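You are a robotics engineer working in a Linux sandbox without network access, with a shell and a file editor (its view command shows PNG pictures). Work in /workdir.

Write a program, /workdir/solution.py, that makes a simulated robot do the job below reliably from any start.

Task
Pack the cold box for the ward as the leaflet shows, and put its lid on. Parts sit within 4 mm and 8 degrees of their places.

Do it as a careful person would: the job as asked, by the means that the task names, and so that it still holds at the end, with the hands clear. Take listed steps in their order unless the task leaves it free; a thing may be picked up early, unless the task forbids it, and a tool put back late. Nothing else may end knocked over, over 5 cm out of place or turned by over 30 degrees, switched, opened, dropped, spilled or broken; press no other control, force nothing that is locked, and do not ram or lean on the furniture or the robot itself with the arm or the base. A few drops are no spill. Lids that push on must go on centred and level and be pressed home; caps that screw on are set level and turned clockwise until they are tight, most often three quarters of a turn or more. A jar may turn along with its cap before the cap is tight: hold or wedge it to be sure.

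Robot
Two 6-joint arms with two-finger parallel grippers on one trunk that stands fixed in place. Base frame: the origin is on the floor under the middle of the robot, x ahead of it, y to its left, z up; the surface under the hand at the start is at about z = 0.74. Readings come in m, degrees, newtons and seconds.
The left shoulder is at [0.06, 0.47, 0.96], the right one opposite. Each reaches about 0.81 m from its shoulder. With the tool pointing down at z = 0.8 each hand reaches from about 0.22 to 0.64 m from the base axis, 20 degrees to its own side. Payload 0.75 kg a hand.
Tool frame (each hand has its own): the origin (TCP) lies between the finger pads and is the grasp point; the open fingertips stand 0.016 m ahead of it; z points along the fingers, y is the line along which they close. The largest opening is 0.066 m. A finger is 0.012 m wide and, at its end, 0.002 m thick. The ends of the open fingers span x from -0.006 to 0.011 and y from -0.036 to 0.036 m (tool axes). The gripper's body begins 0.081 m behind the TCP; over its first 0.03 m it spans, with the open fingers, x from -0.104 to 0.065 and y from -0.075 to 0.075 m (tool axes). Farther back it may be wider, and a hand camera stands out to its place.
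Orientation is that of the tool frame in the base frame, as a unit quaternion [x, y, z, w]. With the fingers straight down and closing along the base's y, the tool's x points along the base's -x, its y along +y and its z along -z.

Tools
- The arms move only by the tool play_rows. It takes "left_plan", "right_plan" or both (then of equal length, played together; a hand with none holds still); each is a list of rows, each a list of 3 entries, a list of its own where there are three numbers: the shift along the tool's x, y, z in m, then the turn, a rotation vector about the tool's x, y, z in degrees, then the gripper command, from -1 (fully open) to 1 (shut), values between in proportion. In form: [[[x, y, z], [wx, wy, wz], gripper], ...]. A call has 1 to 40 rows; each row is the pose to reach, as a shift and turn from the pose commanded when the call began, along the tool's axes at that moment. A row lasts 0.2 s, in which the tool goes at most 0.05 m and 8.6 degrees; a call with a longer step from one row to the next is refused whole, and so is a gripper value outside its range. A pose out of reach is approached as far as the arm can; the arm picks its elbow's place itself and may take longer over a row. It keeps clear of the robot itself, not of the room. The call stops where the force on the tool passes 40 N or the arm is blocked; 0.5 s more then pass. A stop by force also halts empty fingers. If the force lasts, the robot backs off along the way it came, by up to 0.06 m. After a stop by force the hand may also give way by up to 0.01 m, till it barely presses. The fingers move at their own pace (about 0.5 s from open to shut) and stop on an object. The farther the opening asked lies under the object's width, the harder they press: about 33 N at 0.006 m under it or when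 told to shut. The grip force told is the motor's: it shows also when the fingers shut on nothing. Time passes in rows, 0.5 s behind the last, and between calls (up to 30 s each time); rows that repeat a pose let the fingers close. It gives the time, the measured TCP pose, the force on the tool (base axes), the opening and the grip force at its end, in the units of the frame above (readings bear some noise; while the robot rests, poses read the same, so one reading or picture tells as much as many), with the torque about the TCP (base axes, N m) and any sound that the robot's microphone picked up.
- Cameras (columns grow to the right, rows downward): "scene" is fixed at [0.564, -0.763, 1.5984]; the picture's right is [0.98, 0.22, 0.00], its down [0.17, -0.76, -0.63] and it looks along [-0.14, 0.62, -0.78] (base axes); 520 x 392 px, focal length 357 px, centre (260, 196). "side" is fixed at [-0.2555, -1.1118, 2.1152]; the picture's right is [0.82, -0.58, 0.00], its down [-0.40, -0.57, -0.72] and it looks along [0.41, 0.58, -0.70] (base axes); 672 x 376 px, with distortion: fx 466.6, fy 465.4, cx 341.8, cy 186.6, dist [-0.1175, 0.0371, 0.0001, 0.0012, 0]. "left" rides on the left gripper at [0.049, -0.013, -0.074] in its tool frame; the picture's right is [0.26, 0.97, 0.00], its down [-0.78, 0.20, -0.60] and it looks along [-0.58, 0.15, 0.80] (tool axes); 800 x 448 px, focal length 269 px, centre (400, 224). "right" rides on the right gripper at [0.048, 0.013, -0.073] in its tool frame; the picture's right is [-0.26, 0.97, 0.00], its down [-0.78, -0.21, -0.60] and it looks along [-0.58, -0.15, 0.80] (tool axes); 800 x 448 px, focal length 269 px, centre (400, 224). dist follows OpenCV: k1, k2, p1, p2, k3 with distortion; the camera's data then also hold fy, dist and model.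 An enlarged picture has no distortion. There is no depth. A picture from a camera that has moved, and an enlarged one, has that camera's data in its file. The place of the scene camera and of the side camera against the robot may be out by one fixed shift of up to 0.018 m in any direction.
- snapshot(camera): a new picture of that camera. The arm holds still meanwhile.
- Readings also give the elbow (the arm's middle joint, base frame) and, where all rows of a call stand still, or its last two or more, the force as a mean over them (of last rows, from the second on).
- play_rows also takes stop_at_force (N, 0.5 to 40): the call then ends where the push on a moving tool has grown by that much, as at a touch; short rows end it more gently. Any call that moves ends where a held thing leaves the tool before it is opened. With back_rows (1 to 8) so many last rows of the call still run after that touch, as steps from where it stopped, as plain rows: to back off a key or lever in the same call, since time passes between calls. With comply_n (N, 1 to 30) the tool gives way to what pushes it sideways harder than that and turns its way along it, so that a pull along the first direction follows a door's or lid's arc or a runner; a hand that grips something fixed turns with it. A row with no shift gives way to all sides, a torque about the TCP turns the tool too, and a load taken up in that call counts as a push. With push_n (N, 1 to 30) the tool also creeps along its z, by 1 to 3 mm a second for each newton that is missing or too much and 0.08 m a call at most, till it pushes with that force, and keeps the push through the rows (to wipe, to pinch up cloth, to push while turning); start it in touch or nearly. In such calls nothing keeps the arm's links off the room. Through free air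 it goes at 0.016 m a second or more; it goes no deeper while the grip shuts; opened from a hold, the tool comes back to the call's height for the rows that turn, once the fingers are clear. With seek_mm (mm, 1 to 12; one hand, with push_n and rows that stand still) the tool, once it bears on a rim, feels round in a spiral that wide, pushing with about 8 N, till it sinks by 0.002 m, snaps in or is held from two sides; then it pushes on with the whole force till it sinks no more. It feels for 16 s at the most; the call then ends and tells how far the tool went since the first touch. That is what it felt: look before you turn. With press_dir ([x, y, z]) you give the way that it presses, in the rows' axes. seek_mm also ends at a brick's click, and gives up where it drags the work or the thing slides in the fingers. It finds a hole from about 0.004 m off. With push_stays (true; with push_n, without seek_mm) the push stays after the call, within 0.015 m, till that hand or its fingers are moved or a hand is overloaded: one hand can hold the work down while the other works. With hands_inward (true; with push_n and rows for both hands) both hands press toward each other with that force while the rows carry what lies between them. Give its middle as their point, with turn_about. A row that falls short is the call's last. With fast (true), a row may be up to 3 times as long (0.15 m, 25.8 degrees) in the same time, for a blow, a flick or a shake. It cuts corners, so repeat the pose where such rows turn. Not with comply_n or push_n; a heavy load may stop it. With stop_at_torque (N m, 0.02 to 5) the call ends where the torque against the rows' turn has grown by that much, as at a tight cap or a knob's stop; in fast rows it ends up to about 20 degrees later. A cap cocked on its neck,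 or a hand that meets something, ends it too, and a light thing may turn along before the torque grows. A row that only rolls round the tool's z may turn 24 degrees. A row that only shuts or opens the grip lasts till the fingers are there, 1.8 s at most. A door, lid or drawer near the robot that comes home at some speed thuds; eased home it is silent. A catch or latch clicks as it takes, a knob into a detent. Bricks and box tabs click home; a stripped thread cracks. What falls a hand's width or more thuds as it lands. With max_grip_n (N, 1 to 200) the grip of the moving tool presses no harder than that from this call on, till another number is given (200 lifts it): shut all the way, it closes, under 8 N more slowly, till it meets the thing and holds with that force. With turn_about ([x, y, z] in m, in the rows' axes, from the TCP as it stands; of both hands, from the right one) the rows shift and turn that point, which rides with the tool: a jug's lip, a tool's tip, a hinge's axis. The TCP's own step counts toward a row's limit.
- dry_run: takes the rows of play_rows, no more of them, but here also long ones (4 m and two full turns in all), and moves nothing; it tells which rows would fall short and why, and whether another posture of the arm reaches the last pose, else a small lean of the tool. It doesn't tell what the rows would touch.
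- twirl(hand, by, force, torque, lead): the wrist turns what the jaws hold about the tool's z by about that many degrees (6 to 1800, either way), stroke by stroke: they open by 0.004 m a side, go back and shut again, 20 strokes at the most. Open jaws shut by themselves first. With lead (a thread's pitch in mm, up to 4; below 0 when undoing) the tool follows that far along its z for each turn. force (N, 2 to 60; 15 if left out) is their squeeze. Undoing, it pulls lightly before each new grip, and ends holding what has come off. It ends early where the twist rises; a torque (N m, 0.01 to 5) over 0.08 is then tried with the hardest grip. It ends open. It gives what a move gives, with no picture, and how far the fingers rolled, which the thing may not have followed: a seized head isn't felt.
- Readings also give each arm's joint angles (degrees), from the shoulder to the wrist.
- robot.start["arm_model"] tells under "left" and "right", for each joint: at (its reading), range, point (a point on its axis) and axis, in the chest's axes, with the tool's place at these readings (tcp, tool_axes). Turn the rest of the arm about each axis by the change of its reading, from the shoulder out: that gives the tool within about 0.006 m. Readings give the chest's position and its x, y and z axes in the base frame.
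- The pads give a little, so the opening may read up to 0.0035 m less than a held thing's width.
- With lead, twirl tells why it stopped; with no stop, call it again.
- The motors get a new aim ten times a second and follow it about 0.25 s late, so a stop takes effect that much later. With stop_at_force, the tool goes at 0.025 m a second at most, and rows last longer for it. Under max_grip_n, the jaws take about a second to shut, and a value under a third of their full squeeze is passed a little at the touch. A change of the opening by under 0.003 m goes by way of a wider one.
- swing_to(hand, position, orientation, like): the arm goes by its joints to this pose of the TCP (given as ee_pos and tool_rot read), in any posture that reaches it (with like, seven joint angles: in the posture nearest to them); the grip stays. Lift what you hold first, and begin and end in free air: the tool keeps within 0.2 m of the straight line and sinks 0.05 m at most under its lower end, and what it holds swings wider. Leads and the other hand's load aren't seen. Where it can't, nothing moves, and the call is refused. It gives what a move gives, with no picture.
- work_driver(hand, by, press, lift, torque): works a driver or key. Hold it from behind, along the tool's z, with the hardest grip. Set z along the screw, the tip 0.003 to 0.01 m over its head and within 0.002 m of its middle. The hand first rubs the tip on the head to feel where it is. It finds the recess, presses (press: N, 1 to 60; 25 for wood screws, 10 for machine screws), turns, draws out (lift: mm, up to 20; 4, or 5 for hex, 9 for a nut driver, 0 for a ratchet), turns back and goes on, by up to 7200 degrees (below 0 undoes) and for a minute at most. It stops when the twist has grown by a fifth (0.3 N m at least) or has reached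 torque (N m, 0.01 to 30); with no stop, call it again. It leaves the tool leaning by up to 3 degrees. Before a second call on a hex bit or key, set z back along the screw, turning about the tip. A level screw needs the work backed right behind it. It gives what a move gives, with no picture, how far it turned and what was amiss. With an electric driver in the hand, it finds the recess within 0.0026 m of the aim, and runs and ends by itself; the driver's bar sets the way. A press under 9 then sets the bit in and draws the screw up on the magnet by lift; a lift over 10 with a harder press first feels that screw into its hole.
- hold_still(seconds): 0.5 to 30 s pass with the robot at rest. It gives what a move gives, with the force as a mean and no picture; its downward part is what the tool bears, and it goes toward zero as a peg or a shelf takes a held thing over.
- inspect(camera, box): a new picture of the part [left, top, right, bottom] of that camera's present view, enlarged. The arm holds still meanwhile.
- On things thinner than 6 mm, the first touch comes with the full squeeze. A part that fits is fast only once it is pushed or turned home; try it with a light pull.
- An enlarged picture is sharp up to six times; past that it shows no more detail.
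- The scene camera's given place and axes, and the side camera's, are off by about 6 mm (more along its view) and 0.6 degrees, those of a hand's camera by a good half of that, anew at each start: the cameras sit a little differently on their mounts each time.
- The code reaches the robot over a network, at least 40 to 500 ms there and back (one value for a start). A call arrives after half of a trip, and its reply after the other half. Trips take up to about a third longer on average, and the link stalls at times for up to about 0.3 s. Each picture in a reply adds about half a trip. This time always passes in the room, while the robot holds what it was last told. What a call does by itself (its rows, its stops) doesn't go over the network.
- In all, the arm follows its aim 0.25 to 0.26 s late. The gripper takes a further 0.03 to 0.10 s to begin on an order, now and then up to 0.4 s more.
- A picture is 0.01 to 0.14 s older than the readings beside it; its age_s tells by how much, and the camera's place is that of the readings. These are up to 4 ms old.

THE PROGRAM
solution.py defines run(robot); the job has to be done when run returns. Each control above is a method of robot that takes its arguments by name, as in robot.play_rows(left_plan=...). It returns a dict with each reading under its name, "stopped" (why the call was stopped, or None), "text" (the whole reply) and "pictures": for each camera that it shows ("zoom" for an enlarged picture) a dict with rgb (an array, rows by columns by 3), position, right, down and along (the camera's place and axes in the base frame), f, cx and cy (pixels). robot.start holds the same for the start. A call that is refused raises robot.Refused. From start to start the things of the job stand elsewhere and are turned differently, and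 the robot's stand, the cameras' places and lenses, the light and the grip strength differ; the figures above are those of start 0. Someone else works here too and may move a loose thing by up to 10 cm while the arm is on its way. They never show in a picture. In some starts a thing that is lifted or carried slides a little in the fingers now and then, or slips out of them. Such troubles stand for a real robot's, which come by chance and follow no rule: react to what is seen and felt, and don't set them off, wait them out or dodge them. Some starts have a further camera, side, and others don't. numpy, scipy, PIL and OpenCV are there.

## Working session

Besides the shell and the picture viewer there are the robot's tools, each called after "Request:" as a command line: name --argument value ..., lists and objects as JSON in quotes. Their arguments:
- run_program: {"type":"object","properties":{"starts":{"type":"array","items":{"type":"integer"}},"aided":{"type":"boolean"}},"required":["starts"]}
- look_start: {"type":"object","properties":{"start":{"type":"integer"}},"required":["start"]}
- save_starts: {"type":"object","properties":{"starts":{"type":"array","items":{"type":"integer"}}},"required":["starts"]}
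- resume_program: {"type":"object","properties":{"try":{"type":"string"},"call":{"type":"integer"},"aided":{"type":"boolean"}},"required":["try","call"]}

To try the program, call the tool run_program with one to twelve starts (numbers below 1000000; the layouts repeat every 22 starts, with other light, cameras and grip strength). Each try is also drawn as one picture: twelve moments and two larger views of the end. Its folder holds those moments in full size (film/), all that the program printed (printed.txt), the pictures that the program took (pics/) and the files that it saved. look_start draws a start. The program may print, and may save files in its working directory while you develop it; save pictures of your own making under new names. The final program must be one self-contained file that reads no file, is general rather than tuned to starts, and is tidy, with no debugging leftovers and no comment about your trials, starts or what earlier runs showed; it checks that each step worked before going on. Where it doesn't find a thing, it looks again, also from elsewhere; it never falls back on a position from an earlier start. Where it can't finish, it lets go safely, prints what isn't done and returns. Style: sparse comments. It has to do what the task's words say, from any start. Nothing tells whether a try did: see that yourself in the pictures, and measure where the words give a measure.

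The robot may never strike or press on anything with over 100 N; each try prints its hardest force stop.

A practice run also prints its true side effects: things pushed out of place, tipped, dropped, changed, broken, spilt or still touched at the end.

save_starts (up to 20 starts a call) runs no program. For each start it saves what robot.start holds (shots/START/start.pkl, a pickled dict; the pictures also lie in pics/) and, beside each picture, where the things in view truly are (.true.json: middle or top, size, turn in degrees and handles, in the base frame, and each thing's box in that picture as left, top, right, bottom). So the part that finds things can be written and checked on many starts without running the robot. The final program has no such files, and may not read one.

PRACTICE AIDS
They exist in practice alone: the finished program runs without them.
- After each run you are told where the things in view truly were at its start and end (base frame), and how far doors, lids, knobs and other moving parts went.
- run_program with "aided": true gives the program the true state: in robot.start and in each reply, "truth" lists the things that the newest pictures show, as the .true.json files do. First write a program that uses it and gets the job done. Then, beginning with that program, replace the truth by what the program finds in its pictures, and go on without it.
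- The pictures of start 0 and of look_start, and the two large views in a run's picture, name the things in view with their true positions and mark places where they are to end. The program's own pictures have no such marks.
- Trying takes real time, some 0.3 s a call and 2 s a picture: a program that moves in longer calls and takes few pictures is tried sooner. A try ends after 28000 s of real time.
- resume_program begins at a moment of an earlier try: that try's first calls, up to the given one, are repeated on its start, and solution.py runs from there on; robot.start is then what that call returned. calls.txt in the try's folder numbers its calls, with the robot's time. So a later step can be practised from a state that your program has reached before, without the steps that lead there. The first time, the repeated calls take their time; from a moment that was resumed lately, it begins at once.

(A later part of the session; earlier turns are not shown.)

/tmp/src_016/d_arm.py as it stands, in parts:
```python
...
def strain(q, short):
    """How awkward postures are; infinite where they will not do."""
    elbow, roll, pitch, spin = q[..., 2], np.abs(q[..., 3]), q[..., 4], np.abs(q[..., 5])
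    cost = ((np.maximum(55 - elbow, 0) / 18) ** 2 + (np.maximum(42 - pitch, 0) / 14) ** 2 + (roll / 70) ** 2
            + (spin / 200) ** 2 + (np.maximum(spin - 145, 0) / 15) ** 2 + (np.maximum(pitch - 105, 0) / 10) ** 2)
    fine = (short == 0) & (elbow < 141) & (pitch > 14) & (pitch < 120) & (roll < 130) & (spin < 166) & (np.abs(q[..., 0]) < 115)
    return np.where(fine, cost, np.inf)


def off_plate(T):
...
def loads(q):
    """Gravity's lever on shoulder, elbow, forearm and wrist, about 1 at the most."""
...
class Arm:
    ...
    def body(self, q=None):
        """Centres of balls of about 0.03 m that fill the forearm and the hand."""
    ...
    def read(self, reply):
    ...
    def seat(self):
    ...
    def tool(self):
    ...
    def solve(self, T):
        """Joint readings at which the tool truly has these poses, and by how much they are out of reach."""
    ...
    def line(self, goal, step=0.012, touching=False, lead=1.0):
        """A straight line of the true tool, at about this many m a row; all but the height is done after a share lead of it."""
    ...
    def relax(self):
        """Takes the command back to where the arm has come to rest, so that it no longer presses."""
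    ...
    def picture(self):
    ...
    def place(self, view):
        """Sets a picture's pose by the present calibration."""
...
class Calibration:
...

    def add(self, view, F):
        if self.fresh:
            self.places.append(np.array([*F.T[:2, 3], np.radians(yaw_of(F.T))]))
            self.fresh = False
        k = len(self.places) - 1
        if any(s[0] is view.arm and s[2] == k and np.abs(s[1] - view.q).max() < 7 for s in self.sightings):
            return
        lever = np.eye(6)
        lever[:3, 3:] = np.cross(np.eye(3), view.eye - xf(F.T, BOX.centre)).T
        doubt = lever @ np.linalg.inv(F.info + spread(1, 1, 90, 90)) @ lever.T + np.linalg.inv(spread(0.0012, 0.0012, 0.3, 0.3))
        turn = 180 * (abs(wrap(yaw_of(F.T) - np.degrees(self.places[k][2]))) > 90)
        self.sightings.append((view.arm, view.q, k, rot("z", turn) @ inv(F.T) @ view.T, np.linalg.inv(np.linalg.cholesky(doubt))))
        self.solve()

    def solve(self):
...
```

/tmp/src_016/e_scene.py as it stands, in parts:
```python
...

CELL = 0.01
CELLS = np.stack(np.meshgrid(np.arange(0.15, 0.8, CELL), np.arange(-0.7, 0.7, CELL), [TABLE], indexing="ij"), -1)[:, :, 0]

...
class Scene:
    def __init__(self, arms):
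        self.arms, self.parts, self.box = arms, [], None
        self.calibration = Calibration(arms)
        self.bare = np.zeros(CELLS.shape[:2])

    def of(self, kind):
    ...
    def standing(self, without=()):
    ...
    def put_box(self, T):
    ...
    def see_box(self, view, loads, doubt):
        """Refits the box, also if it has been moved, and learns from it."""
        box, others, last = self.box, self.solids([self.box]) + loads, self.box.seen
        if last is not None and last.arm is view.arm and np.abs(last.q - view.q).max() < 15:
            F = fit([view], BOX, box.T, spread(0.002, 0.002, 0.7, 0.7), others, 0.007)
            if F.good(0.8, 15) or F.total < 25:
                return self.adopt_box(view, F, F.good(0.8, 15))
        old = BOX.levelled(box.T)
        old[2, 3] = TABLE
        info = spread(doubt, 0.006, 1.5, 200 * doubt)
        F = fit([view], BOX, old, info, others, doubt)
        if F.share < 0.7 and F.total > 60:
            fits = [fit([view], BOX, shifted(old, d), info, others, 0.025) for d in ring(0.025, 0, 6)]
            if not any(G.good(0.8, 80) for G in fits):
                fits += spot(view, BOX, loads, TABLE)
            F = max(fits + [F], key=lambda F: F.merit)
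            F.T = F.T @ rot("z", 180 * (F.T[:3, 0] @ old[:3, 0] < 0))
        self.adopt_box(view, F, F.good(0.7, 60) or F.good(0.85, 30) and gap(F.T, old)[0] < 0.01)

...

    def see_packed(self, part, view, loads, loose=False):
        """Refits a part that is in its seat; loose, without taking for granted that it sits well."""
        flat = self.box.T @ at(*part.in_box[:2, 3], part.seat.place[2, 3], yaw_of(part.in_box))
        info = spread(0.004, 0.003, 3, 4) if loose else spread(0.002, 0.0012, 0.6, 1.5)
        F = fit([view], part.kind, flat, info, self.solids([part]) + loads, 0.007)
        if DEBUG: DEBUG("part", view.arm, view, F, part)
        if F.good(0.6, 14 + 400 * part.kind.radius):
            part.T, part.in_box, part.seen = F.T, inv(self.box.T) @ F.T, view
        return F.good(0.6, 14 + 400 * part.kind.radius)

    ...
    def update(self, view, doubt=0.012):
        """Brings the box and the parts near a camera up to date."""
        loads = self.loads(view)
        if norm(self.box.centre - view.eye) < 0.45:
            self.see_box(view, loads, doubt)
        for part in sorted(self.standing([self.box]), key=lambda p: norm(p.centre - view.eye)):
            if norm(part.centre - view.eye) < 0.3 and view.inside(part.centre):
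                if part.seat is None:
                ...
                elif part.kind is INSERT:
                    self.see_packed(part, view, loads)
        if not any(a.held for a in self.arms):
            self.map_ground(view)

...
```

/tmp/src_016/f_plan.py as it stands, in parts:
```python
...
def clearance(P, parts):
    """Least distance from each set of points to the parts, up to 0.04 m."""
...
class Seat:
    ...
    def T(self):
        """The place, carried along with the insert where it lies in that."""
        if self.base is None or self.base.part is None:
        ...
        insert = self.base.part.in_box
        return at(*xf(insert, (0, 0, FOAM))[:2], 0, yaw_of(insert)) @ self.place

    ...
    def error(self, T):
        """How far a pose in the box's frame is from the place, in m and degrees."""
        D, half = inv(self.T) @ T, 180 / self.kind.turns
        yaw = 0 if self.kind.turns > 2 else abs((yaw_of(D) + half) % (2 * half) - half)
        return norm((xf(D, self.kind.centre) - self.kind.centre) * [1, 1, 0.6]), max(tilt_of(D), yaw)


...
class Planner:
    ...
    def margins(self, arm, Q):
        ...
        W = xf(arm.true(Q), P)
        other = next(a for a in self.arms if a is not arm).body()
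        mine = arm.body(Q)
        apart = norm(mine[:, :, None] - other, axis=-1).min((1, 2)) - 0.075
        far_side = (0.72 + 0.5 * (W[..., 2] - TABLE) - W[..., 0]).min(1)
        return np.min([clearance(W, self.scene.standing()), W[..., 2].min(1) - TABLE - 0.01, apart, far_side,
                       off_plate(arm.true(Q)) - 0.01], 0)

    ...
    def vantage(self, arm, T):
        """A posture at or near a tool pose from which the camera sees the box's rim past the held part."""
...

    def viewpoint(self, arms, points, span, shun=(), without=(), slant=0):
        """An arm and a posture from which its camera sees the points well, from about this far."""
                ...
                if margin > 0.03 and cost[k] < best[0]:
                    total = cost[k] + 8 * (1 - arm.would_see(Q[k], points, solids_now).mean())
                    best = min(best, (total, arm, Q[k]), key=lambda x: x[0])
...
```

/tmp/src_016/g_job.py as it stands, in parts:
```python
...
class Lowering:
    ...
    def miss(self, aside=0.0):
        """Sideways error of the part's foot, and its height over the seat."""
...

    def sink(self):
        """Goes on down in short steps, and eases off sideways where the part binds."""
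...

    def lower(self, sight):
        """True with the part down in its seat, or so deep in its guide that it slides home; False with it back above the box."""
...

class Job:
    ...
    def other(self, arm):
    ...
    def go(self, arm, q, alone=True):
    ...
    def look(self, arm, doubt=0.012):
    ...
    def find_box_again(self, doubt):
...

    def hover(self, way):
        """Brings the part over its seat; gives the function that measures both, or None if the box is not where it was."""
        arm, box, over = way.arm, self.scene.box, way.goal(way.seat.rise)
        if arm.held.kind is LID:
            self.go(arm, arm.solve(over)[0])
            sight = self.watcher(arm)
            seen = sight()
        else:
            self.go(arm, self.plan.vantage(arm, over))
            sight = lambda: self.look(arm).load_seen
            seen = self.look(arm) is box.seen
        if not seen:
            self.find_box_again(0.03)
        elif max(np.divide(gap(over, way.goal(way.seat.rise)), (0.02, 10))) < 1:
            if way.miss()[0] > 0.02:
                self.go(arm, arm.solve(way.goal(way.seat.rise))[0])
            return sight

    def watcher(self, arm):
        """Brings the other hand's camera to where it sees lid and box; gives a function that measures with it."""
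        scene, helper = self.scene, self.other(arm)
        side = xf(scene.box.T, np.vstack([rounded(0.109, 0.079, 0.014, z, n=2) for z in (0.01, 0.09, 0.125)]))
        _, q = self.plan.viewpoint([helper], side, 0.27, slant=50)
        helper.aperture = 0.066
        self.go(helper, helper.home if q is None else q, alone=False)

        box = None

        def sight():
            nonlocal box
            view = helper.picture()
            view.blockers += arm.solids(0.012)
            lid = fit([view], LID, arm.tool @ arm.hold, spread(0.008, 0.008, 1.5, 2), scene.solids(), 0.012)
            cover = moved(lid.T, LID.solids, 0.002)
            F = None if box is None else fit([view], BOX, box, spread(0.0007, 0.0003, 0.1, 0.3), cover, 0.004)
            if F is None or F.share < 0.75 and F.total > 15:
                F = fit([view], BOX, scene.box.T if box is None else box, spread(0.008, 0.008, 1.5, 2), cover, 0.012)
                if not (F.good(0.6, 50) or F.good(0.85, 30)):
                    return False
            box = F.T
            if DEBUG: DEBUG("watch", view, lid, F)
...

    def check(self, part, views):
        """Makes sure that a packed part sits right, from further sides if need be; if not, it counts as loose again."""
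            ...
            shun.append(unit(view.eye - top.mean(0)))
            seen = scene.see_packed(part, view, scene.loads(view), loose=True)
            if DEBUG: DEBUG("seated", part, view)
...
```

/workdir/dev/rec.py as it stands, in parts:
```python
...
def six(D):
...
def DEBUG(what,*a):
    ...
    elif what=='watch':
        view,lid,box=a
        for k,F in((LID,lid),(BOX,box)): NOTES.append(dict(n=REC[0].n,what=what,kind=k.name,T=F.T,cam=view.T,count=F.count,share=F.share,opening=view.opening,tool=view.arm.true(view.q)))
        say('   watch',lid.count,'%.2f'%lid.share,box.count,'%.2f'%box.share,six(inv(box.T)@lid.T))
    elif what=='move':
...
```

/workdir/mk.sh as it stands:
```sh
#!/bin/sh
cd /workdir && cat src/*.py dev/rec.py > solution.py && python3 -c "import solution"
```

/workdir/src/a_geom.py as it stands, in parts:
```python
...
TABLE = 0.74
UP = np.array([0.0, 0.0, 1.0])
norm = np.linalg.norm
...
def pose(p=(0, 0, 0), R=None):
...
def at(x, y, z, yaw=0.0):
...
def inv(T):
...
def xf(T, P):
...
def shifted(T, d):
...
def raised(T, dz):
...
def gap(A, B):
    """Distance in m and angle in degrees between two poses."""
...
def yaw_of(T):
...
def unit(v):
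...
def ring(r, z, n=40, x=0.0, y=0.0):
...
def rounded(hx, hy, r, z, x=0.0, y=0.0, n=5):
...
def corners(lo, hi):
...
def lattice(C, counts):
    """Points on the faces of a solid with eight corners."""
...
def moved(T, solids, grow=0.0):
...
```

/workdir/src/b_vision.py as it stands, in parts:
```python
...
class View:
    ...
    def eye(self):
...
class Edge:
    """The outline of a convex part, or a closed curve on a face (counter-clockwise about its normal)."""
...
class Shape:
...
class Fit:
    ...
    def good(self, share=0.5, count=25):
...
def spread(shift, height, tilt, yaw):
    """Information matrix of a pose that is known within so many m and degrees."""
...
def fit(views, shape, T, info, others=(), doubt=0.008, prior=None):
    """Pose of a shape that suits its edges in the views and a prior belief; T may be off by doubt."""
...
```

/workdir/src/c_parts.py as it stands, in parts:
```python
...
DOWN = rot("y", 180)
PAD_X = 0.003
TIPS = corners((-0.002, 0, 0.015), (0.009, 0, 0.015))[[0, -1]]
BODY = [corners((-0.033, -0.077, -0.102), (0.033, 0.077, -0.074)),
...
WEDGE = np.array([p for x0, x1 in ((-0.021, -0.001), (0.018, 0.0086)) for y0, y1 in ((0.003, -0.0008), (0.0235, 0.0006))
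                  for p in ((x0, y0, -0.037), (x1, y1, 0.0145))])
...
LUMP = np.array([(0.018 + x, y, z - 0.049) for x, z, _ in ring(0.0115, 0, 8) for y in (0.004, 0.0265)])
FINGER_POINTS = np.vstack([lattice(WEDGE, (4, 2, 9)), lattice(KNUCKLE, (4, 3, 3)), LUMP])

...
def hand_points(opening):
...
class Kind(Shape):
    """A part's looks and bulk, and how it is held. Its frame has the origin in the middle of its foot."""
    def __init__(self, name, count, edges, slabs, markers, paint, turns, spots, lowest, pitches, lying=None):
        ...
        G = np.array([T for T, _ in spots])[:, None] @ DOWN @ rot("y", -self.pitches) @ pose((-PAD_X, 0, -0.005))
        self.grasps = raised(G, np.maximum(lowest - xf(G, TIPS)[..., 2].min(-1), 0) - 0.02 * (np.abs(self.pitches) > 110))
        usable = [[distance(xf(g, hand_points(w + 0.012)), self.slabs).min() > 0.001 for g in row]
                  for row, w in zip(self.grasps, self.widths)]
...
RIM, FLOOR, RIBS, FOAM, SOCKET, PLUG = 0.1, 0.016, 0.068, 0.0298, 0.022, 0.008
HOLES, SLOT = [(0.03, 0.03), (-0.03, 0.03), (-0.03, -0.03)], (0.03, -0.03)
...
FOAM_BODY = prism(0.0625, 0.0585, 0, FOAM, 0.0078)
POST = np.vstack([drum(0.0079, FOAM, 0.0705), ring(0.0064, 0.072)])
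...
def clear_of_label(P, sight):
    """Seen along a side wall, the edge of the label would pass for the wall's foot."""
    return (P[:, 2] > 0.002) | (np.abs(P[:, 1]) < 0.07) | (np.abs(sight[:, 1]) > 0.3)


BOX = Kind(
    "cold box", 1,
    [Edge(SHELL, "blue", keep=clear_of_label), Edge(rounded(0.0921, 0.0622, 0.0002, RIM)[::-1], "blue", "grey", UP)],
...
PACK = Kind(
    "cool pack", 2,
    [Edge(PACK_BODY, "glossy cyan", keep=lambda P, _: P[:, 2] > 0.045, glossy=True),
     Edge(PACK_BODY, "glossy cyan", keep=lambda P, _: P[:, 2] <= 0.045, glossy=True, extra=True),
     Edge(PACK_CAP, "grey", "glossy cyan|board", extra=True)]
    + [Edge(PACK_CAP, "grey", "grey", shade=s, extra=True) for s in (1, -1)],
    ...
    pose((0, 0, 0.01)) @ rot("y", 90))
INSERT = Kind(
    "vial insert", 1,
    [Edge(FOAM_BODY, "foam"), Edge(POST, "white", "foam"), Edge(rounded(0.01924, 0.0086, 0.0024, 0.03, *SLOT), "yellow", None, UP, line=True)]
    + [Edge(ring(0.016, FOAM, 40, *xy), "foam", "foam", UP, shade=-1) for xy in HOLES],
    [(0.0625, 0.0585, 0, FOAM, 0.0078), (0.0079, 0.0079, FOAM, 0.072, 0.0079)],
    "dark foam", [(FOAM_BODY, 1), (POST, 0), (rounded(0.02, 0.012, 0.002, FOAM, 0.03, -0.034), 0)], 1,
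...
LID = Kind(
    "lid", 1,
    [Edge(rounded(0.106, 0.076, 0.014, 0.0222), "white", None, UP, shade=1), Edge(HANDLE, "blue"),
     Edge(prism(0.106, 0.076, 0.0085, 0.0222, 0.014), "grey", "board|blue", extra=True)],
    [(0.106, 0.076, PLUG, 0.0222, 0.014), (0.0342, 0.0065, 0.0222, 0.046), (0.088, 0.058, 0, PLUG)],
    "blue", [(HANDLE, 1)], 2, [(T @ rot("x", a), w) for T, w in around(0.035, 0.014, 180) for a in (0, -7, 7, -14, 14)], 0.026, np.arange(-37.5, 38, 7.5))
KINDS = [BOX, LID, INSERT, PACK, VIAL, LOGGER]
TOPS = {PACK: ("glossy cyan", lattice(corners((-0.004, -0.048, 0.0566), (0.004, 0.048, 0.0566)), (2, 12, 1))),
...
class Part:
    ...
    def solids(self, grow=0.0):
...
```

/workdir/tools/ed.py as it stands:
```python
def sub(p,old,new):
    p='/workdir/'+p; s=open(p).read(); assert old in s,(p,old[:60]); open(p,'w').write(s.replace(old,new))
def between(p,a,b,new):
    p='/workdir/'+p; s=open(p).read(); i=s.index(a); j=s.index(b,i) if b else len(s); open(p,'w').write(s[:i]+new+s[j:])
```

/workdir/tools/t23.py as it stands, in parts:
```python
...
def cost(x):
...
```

View /workdir/view/a.png

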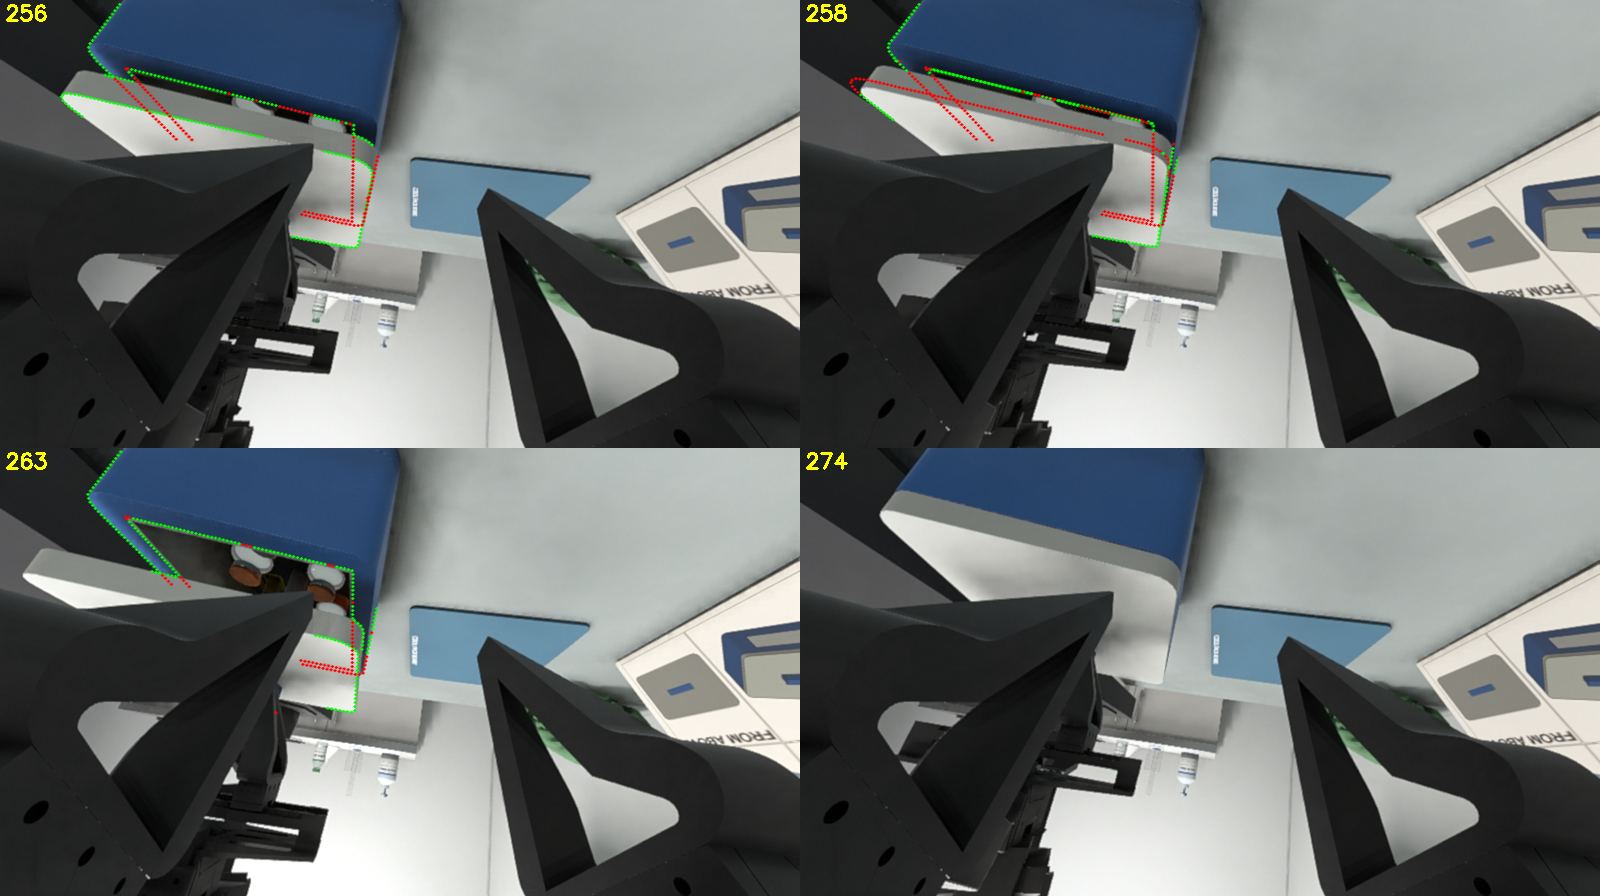

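```bash
cd /workdir && python3 - <<'EOF'
exec(open('tools/ed.py').read())
# --- parts
sub('src/c_parts.py','(P[:, 2] > 0.002) | (np.abs(P[:, 1]) < 0.07) |','(P[:, 2] > 0.002) | (P[:, 1] > -0.07) |')
sub('src/c_parts.py','Seen along a side wall, the edge of the label would pass','Seen along its wall, the edge of the label would pass')
sub('src/c_parts.py','PAD_X = 0.003','PAD_X = 0.002')
sub('src/c_parts.py','TIPS = corners((-0.002, 0, 0.015), (0.009, 0, 0.015))[[0, -1]]','TIPS = np.array([(-0.0045, 0, 0.015), (0.0095, 0, 0.015)])')
sub('src/c_parts.py','FINGER_POINTS = np.vstack([lattice(WEDGE, (4, 2, 9)),','FINGER_POINTS = np.vstack([lattice(WEDGE, (4, 2, 9)), TIPS, TIPS - (0, 0, 0.004),')
sub('src/c_parts.py','''        self.grasps = raised(G, np.maximum(lowest - xf(G, TIPS)[..., 2].min(-1), 0) - 0.02 * (np.abs(self.pitches) > 110))
''','''        lift = np.maximum(lowest - xf(G, TIPS)[..., 2].min(-1), 0) - 0.02 * (np.abs(self.pitches) > 110)
        way = np.where(np.abs(self.pitches[:, None]) < 40, G[..., :3, 2], UP)
        self.grasps = shifted(G, way * lift[..., None] / way[..., 2:])
''')
between('src/c_parts.py','INSERT = Kind(','    [(0.0625, 0.0585, 0, FOAM','''INSERT = Kind(
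    "vial insert", 1, insert_edges(False),
''')
sub('src/c_parts.py','''BOX = Kind(
''','''def insert_edges(faint):
    return ([Edge(rounded(0.01924, 0.0086, 0.0024, 0.03, *SLOT), "yellow", None, UP, line=True),
             Edge(FOAM_BODY, "foam", extra=faint), Edge(POST, "white", "foam", extra=faint)]
            + [Edge(ring(0.016, FOAM, 40, *xy), "foam", "foam", UP, shade=-1, extra=faint) for xy in HOLES])


BOX = Kind(
''')
sub('src/c_parts.py','''KINDS = [BOX,''','''PACKED_INSERT = Shape(insert_edges(True), INSERT.solids, INSERT.centre)
KINDS = [BOX,''')
# --- arm
sub('src/d_arm.py','''    elbow, roll, pitch, spin = q[..., 2], np.abs(q[..., 3]), q[..., 4], np.abs(q[..., 5])''','''    lean, elbow, roll, pitch, spin = q[..., 1], q[..., 2], np.abs(q[..., 3]), q[..., 4], np.abs(q[..., 5])''')
sub('src/d_arm.py','''(np.maximum(pitch - 105, 0) / 10) ** 2)
    fine = (short == 0) & (elbow < 141) & (pitch > 14) & (pitch < 120) & (roll < 130) & (spin < 166) & (np.abs(q[..., 0]) < 115)
''','''(np.maximum(pitch - 105, 0) / 10) ** 2
            + (np.maximum(lean - 60, 0) / 4) ** 2)
    fine = ((short == 0) & (np.abs(q[..., 0]) < 115) & (lean < 67) & (elbow < 141) & (roll < 130)
            & (pitch > 14) & (pitch < 120) & (spin < 166))
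''')
# --- scene
sub('src/e_scene.py','''        self.bare = np.zeros(CELLS.shape[:2])
''','''        self.bare, self.box_info = np.zeros(CELLS.shape[:2]), 0
''')
sub('src/e_scene.py','info = spread(doubt, 0.006, 1.5, 200 * doubt)','info = spread(doubt, 0.3 * doubt, 70 * doubt, 200 * doubt)')
sub('src/e_scene.py','''view, F)
        if good:
''','''view, F)
        self.box_info = F.info * good
        if good:
''')
sub('src/e_scene.py','''    def see_packed(self, part, view, loads, loose=False):
        """Refits a part that is in its seat; loose, without taking for granted that it sits well."""
        flat = self.box.T @ at(*part.in_box[:2, 3], part.seat.place[2, 3], yaw_of(part.in_box))
        info = spread(0.004, 0.003, 3, 4) if loose else spread(0.002, 0.0012, 0.6, 1.5)
        F = fit([view], part.kind, flat, info, self.solids([part]) + loads, 0.007)
''','''    def blur(self, point):
        """How loosely the last picture fixed the box's place at a point, in m."""
        J = np.hstack([np.eye(3), np.cross(np.eye(3), point - xf(self.box.T, BOX.centre)).T])[:2]
        return np.sqrt(np.linalg.eigvalsh(J @ np.linalg.inv(self.box_info + spread(0.004, 0.002, 0.7, 0.7)) @ J.T).max())

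    def see_insert(self, part, view, loads):
        """Refits the packed insert; what exceeds its play in the box is put down to the box."""
        flat = self.box.T @ at(*part.in_box[:2, 3], FLOOR, yaw_of(part.in_box))
        info, others = spread(0.002, 0.0012, 0.6, 1.5), self.solids([part]) + loads
        F = max((fit([view], PACKED_INSERT, T, info, others, 0.007) for T in (flat, self.box.T @ part.seat.place)), key=lambda F: F.merit)
        if DEBUG: DEBUG("part", view.arm, view, F, part)
        if F.good(0.75, 40):
            seen = inv(self.box.T) @ F.T
            off = xf(seen, (0, 0, FOAM))[:2]
            within = np.clip(off, -INSERT_PLAY, INSERT_PLAY)
            part.in_box = at(*within, FLOOR, np.clip(yaw_of(seen), -2, 2))
            self.put_box(self.box.T @ at(*(off - within), 0))

    def see_packed(self, part, view, loads):
        """Refits a part in its seat, without taking for granted that it sits well."""
        flat = self.box.T @ at(*part.in_box[:2, 3], part.seat.place[2, 3], yaw_of(part.in_box))
        F = fit([view], part.kind, flat, spread(0.004, 0.003, 3, 4), self.solids([part]) + loads, 0.007)
''')
sub('src/e_scene.py','''                    self.see_packed(part, view, loads)''','''                    self.see_insert(part, view, loads)''')
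sub('src/e_scene.py','CELL = 0.01\n','INSERT_PLAY = np.array([0.0025, 0.002])\nCELL = 0.01\n')
# --- plan
sub('src/f_plan.py','''"""The place, carried along with the insert where it lies in that."""''','''"""The place; one in the insert follows that most of the way, so that it is nudged to the middle."""''')
sub('src/f_plan.py','at(*xf(insert, (0, 0, FOAM))[:2], 0, yaw_of(insert)) @ self.place','at(*0.7 * xf(insert, (0, 0, FOAM))[:2], 0, 0.7 * yaw_of(insert)) @ self.place')
sub('src/f_plan.py','''        other = next(a for a in self.arms if a is not arm).body()
        mine = arm.body(Q)
        apart = norm(mine[:, :, None] - other, axis=-1).min((1, 2)) - 0.075
''','''        other = next(a for a in self.arms if a is not arm)
        parts = self.scene.standing() + ([] if other.held is None else [Part(other.held.kind, other.tool @ other.hold)])
        apart = norm(arm.body(Q)[:, :, None] - other.body(), axis=-1).min((1, 2)) - 0.075
''')
sub('src/f_plan.py','np.min([clearance(W, self.scene.standing()), W[..., 2]','np.min([clearance(W, parts), W[..., 2]')
# --- job
between('src/g_job.py','    def sink(self):','    def lower(self','''    def elbow_room(self, goal):
        """A sideways step that takes the fingers away from what is close to them at this pose."""
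        steps = np.vstack([(0, 0, 0), ring(0.001, 0, 12)])
        room = clearance(xf(shifted(np.array([goal] * len(steps)), steps), hand_points(self.arm.opening)), self.scene.standing())
        return steps[room.argmax()] * (room[0] < 0.0035)

    def sink(self):
        """Goes on down in short steps, and eases off sideways where the part or a finger binds."""
        arm, ease, binds = self.arm, np.zeros(3), 0
        while binds < 4:
            height = self.miss()[1] - 0.014 if self.miss()[1] > 0.019 else 0.003 if self.miss()[1] > 0.009 else -0.002
            away = self.elbow_room(self.goal(height)) * min(binds + (self.seat.kind is PACK), 3)
            goal = shifted(self.goal(height), ease + away)
            arm.line(goal, 0.005, touching=True, lead=0.5)
            if DEBUG: DEBUG("miss", self, 0, "home")
            if self.miss()[1] < 0.004 and height < 0:
                return
            if self.miss()[1] > height + 0.006:
                binds, ease = binds + 1, ease + 0.001 * unit((goal - arm.tool)[:3, 3] * [1, 1, 0]) * (not away.any())
                arm.relax()
                if self.miss()[1] > 0.009:
                    arm.line(raised(arm.tool, 0.004))

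''')
between('src/g_job.py','    def hover(self, way):','    def check(self','''    def hover(self, way):
        """Brings the part over its seat; gives the function that measures both, or None if the box is not where it was."""
        arm, scene, over = way.arm, self.scene, way.goal(way.seat.rise)
        kind, watcher = arm.held.kind, functools.cache(lambda: self.watcher(arm))

        def sight():
            if kind is LID:
                lies = watcher()()
                if lies is not None:
                    arm.hold = inv(arm.tool) @ scene.box.T @ lies
                return lies is not None
            view = self.look(arm)
            foot = (arm.tool @ arm.hold)[:3, 3]
            if kind in (PACK, INSERT) and foot[2] > TABLE + RIM - 0.018 and scene.blur(foot) > 0.0014:
                lies = watcher()()
                if lies is not None:
                    scene.put_box(arm.tool @ arm.hold @ inv(lies))
                    scene.box.seen = view
            return view.load_seen

        self.go(arm, arm.solve(over)[0] if kind is LID else self.plan.vantage(arm, over))
        if not (sight() if kind is LID else self.look(arm) is scene.box.seen):
            self.find_box_again(0.03)
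        elif max(np.divide(gap(over, way.goal(way.seat.rise)), (0.02, 10))) < 1:
            if way.miss()[0] > 0.02:
                self.go(arm, arm.solve(way.goal(way.seat.rise))[0])
            return sight

    def watcher(self, arm):
        """Brings the other hand's camera to the box; gives a function that measures the held part's pose in the box's frame."""
        scene, helper, kind = self.scene, self.other(arm), arm.held.kind
        walls = xf(scene.box.T, np.vstack([rounded(0.109, 0.079, 0.014, z, n=2) for z in (0.0, RIM)]))
        load = xf(arm.tool @ arm.hold, kind.skin[::len(kind.skin) // 24])
        _, q = self.plan.viewpoint([helper], np.vstack([walls, load]), 0.31, slant=45, keen=2)
        helper.aperture = 0.066
        self.go(helper, helper.home if q is None else q, alone=False)
        doubts = spread(0.008, 0.008, 1.5, 2) if kind is LID else spread(0.005, 0.001, 0.3, 0.4)
        box = None

        def watch():
            nonlocal box
            view = helper.picture()
            view.blockers += arm.solids(0.012)
            lies, start = inv(scene.box.T) @ arm.tool @ arm.hold, scene.box.T if box is None else box
            cover = moved(start @ lies, kind.solids, 0.008 if box is None else 0.004)
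            F = None if box is None else fit([view], BOX, box, spread(0.0007, 0.0003, 0.1, 0.3), cover, 0.004)
            if F is None or F.share < 0.65 and F.total > 20:
                F = fit([view], BOX, start, spread(0.008, 0.005, 1.2, 2), cover, 0.012)
                if not (F.good(0.6, 50) or F.good(0.85, 30)):
                    return None
            box = F.T
            G = max((fit([view], kind, box @ lies, doubts, moved(box, BOX.solids), d) for d in (0.005, 0.012)), key=lambda G: G.merit)
            if DEBUG: DEBUG("watch", view, G, F, arm)
            return inv(box) @ G.T if G.good(0.6, 35) else None
        return watch

''')
sub('src/g_job.py','scene.see_packed(part, view, scene.loads(view), loose=True)','scene.see_packed(part, view, scene.loads(view))')
sub('src/f_plan.py','def viewpoint(self, arms, points, span, shun=(), without=(), slant=0):','def viewpoint(self, arms, points, span, shun=(), without=(), slant=0, keen=1):')
sub('src/f_plan.py','total = cost[k] + 8 * (1','total = cost[k] + 8 * keen * (1')
sub('dev/rec.py','''        view,lid,box=a
        for k,F in((LID,lid),(BOX,box))''','''        view,lid,box,arm=a
        for k,F in((arm.held.kind,lid),(BOX,box))''')
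sub('dev/rec.py',"six(inv(box.T)@lid.T))","six(inv(box.T)@lid.T),'corr',((inv(box.T)@lid.T-inv(job.scene.box.T)@arm.tool@arm.hold)[:3,3]*1e3).round(1))")
EOF
./mk.sh; cat tools/sim.py | head -60
```

```text
"""planner only, on true layouts"""
import time
exec(open('/workdir/tools/dbg.py').read())
def layout(s):
    seen={}
    for f in glob.glob(f'shots/{s}/pics/*.true.json')+glob.glob(f'shots/{s+22}/pics/*.true.json'):
        d=json.load(open(f)); d=d if isinstance(d,list) else d.get('things',d)
        for t in d:
            if not any(u['name']==t['name'] and norm(np.subtract(u['centre'],t['centre']))<.02 for u in seen.values()): seen[len(seen)]=t
    class R: start=pickle.load(open(f'shots/{s}/start.pkl','rb'))
    arms=[Arm(R,h) for h in('left','right')]; S=Scene(arms); S.bare[:]=1; S.bare[CELLS[...,0]<.19]=-1
    for t in seen.values():
        k=NAMES.get(t['name'])
        if k:
            if t['tilt']>45: T=at(*t['centre'][:2],t['foot_top_z'][0] if k is not VIAL else TABLE,t['yaw']+(90 if k is VIAL and s!=16 else -90 if k is VIAL else 0))@k.rests[1]
            else: T=at(*t['centre'],t['yaw'])@pose((0,0,-k.height/2))
            S.parts.append(Part(k,T))
        elif 'board' in t['name']:
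            Q=xf(inv(at(*t['centre'],t['yaw'])),CELLS); S.bare[(abs(Q[...,0])<t['size'][0]/2)&(abs(Q[...,1])<t['size'][1]/2)]=-1
    S.box=S.of(BOX)[0]
    for a in arms: a.q=a.home
    return S
def say(m): 
    k=m.part.kind; G=m.part.T@k.grasps[m.index]
    return '%s%s p%d c%.1f%s'%(k.name.split()[-1],m.arm.side[0].upper(),k.pitches[m.index[1]],m.cost,'' if m.target is None else '>(%.2f,%.2f%s)'%(*m.target[:2,3],' lying' if tilt_of(m.target)>45 else ''))
if __name__=='__main__':
  for s in map(int,sys.argv[1:]):
    S=layout(s); t=time.time(); P=Planner(S); out=[]
    if s==int(sys.argv[1]): print([(x.kind.name,int(np.isfinite(x.ease).sum()),round(x.ease.min(),2)) for x in P.seats],time.time()-t)
    plan=P.box_plan()
    if plan:
        m,way=plan; P.box_goal=m.target; P.reserved=[Part(BOX,T) for T in drag_path(S.box.T,m.target)]
        for p in way:
            a=P.aside(p)
            if a is None: out.append('CANNOT '+p.kind.name); continue
            out.append('aside '+say(a)); p.T=a.target
        out.append(say(m)+' yaw %.0f>%.0f'%(yaw_of(S.box.T),yaw_of(m.target))); S.box.T=m.target; P.reserved=[]; P.box_goal=None
    for k in(PACK,INSERT,VIAL,LOGGER,LID):
        for n in range(k.count+3):
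            if not P.free(k) or not [p for p in S.of(k) if p.seat is None]: break
            m=P.choose(k); out.append(say(m))
            if not np.isfinite(m.cost): out.append('FAIL'); break
            if m.target is not None: m.part.T=m.target
            else:
                seat=min(P.free(k),key=lambda x:x.costs(m.arm,S.box.T)[m.index]); seat.part=m.part; m.part.seat=seat; m.part.in_box=seat.T; m.part.T=S.box.T@seat.T
    print(s,'n=%d %.0fs'%(len(S.parts),time.time()-t),' | '.join(out),flush=True)
```

```bash
cd /workdir && python3 - <<'EOF'
exec(open('tools/ed.py').read())
sub('src/f_plan.py','''        D, half = inv(self.T) @ T, 180 / self.kind.turns
''','''        D, half = min(inv(self.T) @ T, inv(self.place) @ T, key=lambda D: norm(D[:2, 3])), 180 / self.kind.turns
''')
EOF
./mk.sh; (timeout 560 python3 tools/sim.py 0 1 2 3 4 5 6 7 8 9 10 > /tmp/s1.txt 2>&1 &) ; timeout 560 python3 tools/sim.py 11 12 13 14 15 16 17 18 19 20 21 > /tmp/s2.txt 2>&1; sleep 5; cat /tmp/s1.txt /tmp/s2.txt | cut -c1-420
```

```text
[('cool pack', 12, np.float64(0.47)), ('cool pack', 12, np.float64(0.47)), ('vial insert', 228, np.float64(0.0)), ('vial', 13, np.float64(0.73)), ('vial', 12, np.float64(0.73)), ('vial', 12, np.float64(0.73)), ('logger', 16, np.float64(0.0)), ('lid', 66, np.float64(0.0))] 3.9879913330078125
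0 n=9 6s boxR p0 c0.1>(0.33,-0.04) yaw -177>-162 | packR p-7 c1.5 | packR p15 c1.7 | insertL p7 c0.2 | vialL p0 c0.8 | vialL p15 c1.8 | vialL p15 c1.9 | loggerL p15 c1.5 | lidR p0 c0.1
1 n=9 5s boxR p0 c0.0>(0.33,0.00) yaw -173>-143 | packR p-7 c1.2 | packR p15 c2.5 | insertL p7 c0.1 | vialL p0 c0.7 | vialL p7 c1.8 | vialL p15 c2.4 | loggerL p0 c1.9 | lidR p0 c0.0
2 n=9 28s aside vialR p0 c4.5>(0.34,-0.24) | aside loggerL p-15 c4.8>(0.37,0.24) | boxL p0 c0.1>(0.30,-0.04) yaw -89>-104 | packR p15 c1.1 | packR p-7 c1.3 | insertL p7 c0.2 | vialR p0 c1.0 | vialL p-7 c1.9 | vialL p15 c2.0 | loggerL p7 c0.7 | lidR p0 c0.1
3 n=9 14s aside loggerL p-15 c4.9>(0.34,0.28) | boxL p7 c0.2>(0.33,0.08) yaw -90>-120 | packR p-7 c1.8 | packL p22 c2.7 | insertL p7 c0.6 | vialL p0 c0.8 | vialL p7 c1.6 | vialL p-97 c14.3>(0.36,0.33 lying) | vialL p-45 c10.2>(0.37,0.36) | vialL p7 c2.0 | loggerL p0 c0.1 | lidR p22 c1.0
4 n=9 14s aside loggerL p-15 c5.2>(0.37,0.20) | boxL p15 c0.7>(0.33,0.04) yaw -176>-161 | packR p-7 c1.5 | packR p30 c3.0 | insertL p15 c1.7 | vialL p0 c0.7 | vialL p7 c1.7 | vialL p7 c1.8 | loggerL p0 c0.1 | lidR p7 c0.5
5 n=9 31s aside vialL p0 c4.2>(0.40,0.28) | aside loggerL p7 c4.9>(0.34,0.28) | boxL p0 c0.4>(0.30,0.00) yaw -95>-95 | packR p15 c1.2 | packR p-7 c1.3 | insertL p7 c0.2 | vialL p0 c0.9 | vialL p0 c1.3 | vialL p-97 c13.8>(0.37,0.19 lying) | vialL p-45 c9.6>(0.37,0.20) | vialL p7 c1.7 | loggerL p0 c0.3 | lidR p22 c1.1
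6 n=9 9s boxL p0 c0.1>(0.33,0.04) yaw -178>-133 | packR p-7 c1.4 | packR p30 c2.8 | insertL p7 c1.0 | vialL p0 c0.8 | vialL p-30 c11.1 | vialL p60 c14.8>(0.34,0.24) | vialL p7 c1.8 | loggerL p7 c1.5 | lidR p22 c1.1
7 n=9 34s aside vialR p0 c4.2>(0.34,-0.20) | boxR p0 c0.2>(0.33,0.00) yaw 173>173 | packR p-7 c1.5 | packR p15 c1.9 | insertL p7 c0.5 | vialR p0 c0.8 | vialL p0 c0.8 | vialL p-97 c13.6>(0.45,0.33 lying) | vialL p-45 c9.8>(0.46,0.36) | vialL p7 c1.7 | loggerL p0 c0.4 | lidR p0 c0.2
8 n=9 18s aside packR p0 c4.3>(0.34,-0.20) | boxL p7 c0.2>(0.30,0.00) yaw 87>87 | packR p-7 c1.2 | packR p15 c3.2 | insertL p0 c0.4 | vialL p0 c0.9 | vialL p7 c1.4 | vialL p22 c3.9 | loggerL p0 c0.3 | lidR p0 c0.1
9 n=9 7s boxL p15 c0.7>(0.33,0.00) yaw -179>-164 | packR p-7 c1.2 | packR p15 c1.5 | insertL p15 c1.0 | vialL p0 c0.7 | vialL p7 c1.3 | vialL p7 c1.4 | loggerL p0 c0.2 | lidR p22 c7.7
10 n=9 5s boxL p0 c0.2>(0.33,0.00) yaw -2>13 | packR p-7 c1.2 | packR p15 c1.8 | insertL p0 c0.5 | vialL p0 c0.7 | vialL p7 c1.3 | vialL p15 c3.7 | loggerL p52 c17.1>(0.37,0.20) | loggerL p7 c0.6 | lidR p7 c0.6
[('cool pack', 12, np.float64(0.47)), ('cool pack', 12, np.float64(0.47)), ('vial insert', 228, np.float64(0.0)), ('vial', 13, np.float64(0.73)), ('vial', 12, np.float64(0.73)), ('vial', 12, np.float64(0.73)), ('logger', 16, np.float64(0.0)), ('lid', 66, np.float64(0.0))] 4.036123275756836
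11 n=9 12s boxR p0 c0.2>(0.33,0.00) yaw -3>12 | packR p-7 c1.5 | packR p15 c1.9 | insertL p-52 c16.6>(0.37,0.40) | insertL p0 c0.4 | vialL p0 c0.7 | vialL p15 c1.8 | vialR p37 c10.1>(0.55,-0.08) | vialR p15 c2.0 | loggerL p7 c0.7 | lidR p7 c0.2
12 n=9 18s aside vialL p-7 c4.9>(0.31,0.36) | aside loggerL p0 c3.8>(0.37,0.32) | aside lidR p0 c4.7>(0.37,-0.40) | boxL p0 c0.1>(0.30,0.00) yaw -95>-95 | packR p-7 c1.3 | packR p15 c1.5 | insertL p0 c0.2 | vialL p0 c1.0 | vialL p0 c1.6 | vialL p-7 c2.1 | loggerL p0 c0.2 | lidR p0 c0.3
13 n=9 26s aside vialL p0 c4.4>(0.28,0.20) | aside loggerL p-7 c3.8>(0.37,0.24) | boxL p7 c0.2>(0.30,0.00) yaw -90>-90 | packR p-7 c1.4 | packR p15 c1.7 | insertL p0 c0.1 | vialL p0 c1.0 | vialL p0 c1.5 | vialL p15 c2.2 | loggerL p0 c0.2 | lidR p0 c0.1
14 n=9 10s aside vialL p-7 c4.8>(0.37,0.44) | boxL p0 c0.1>(0.30,0.04) yaw -91>-91 | packR p-7 c1.2 | packR p22 c4.4 | insertL p0 c0.1 | vialL p0 c0.9 | vialL p0 c1.6 | vialL p0 c1.7 | loggerL p22 c3.1 | lidR p7 c0.3
15 n=9 41s aside vialL p0 c4.1>(0.37,0.16) | boxL p15 c0.7>(0.33,0.00) yaw -2>13 | packR p-7 c1.4 | packR p15 c1.9 | insertL p0 c0.5 | vialL p0 c0.7 | vialL p0 c0.8 | vialL p7 c1.5 | loggerL p7 c1.1 | lidR p0 c0.1
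16 n=9 11s boxL p7 c0.6>(0.33,0.00) yaw 1>16 | packR p-7 c1.5 | packR p-82 c17.8>(0.37,-0.36 lying) | packR p52 c11.1>(0.34,-0.24) | packR p15 c2.0 | insertL p7 c1.4 | vialL p0 c0.7 | vialR p0 c1.0 | vialL p-135 cinf | FAIL | loggerL p7 c0.6 | lidR p7 c0.2
17 n=9 6s boxL p7 c0.4>(0.33,0.00) yaw -168>-168 | packR p-7 c1.3 | packR p15 c1.8 | insertL p0 c0.0 | vialL p0 c0.8 | vialL p7 c1.4 | vialL p7 c1.9 | loggerL p-52 c12.0>(0.34,0.28) | loggerL p0 c0.1 | lidR p0 c0.1
18 n=9 10s aside loggerR p0 c3.6>(0.34,-0.20) | boxL p7 c0.2>(0.30,0.00) yaw -90>-90 | packR p-7 c1.3 | packR p15 c1.6 | insertL p0 c0.0 | vialL p0 c0.9 | vialL p0 c1.4 | vialL p7 c1.6 | loggerR p0 c0.2 | lidR p0 c0.1
19 n=9 44s aside vialL p0 c4.3>(0.40,0.16) | aside packR p0 c4.4>(0.34,-0.20) | boxR p22 c1.6>(0.30,0.00) yaw -90>-90 | packR p-7 c1.2 | packR p15 c1.3 | insertL p15 c0.5 | vialL p0 c0.9 | vialL p0 c1.3 | vialL p30 c7.3>(0.52,0.08) | vialL p15 c1.8 | loggerL p0 c0.4 | lidR p7 c0.2
20 n=9 6s boxL p0 c0.0>(0.33,0.08) yaw -165>-135 | packR p-7 c2.1 | packR p37 c4.3 | insertL p0 c0.1 | vialL p0 c0.7 | vialL p7 c2.1 | vialL p30 c7.0>(0.52,0.12) | vialL p7 c1.4 | loggerL p37 c8.6>(0.52,0.16) | loggerL p0 c0.0 | lidR p22 c1.2
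21 n=9 7s boxL p0 c0.1>(0.33,0.04) yaw 173>-142 | packR p-7 c1.3 | packR p22 c3.1 | insertL p0 c0.2 | vialL p0 c1.1 | vialL p22 c5.4 | vialL p30 c7.6>(0.52,0.12) | vialL p7 c1.3 | loggerL p15 c2.8 | lidR p15 c1.1
```

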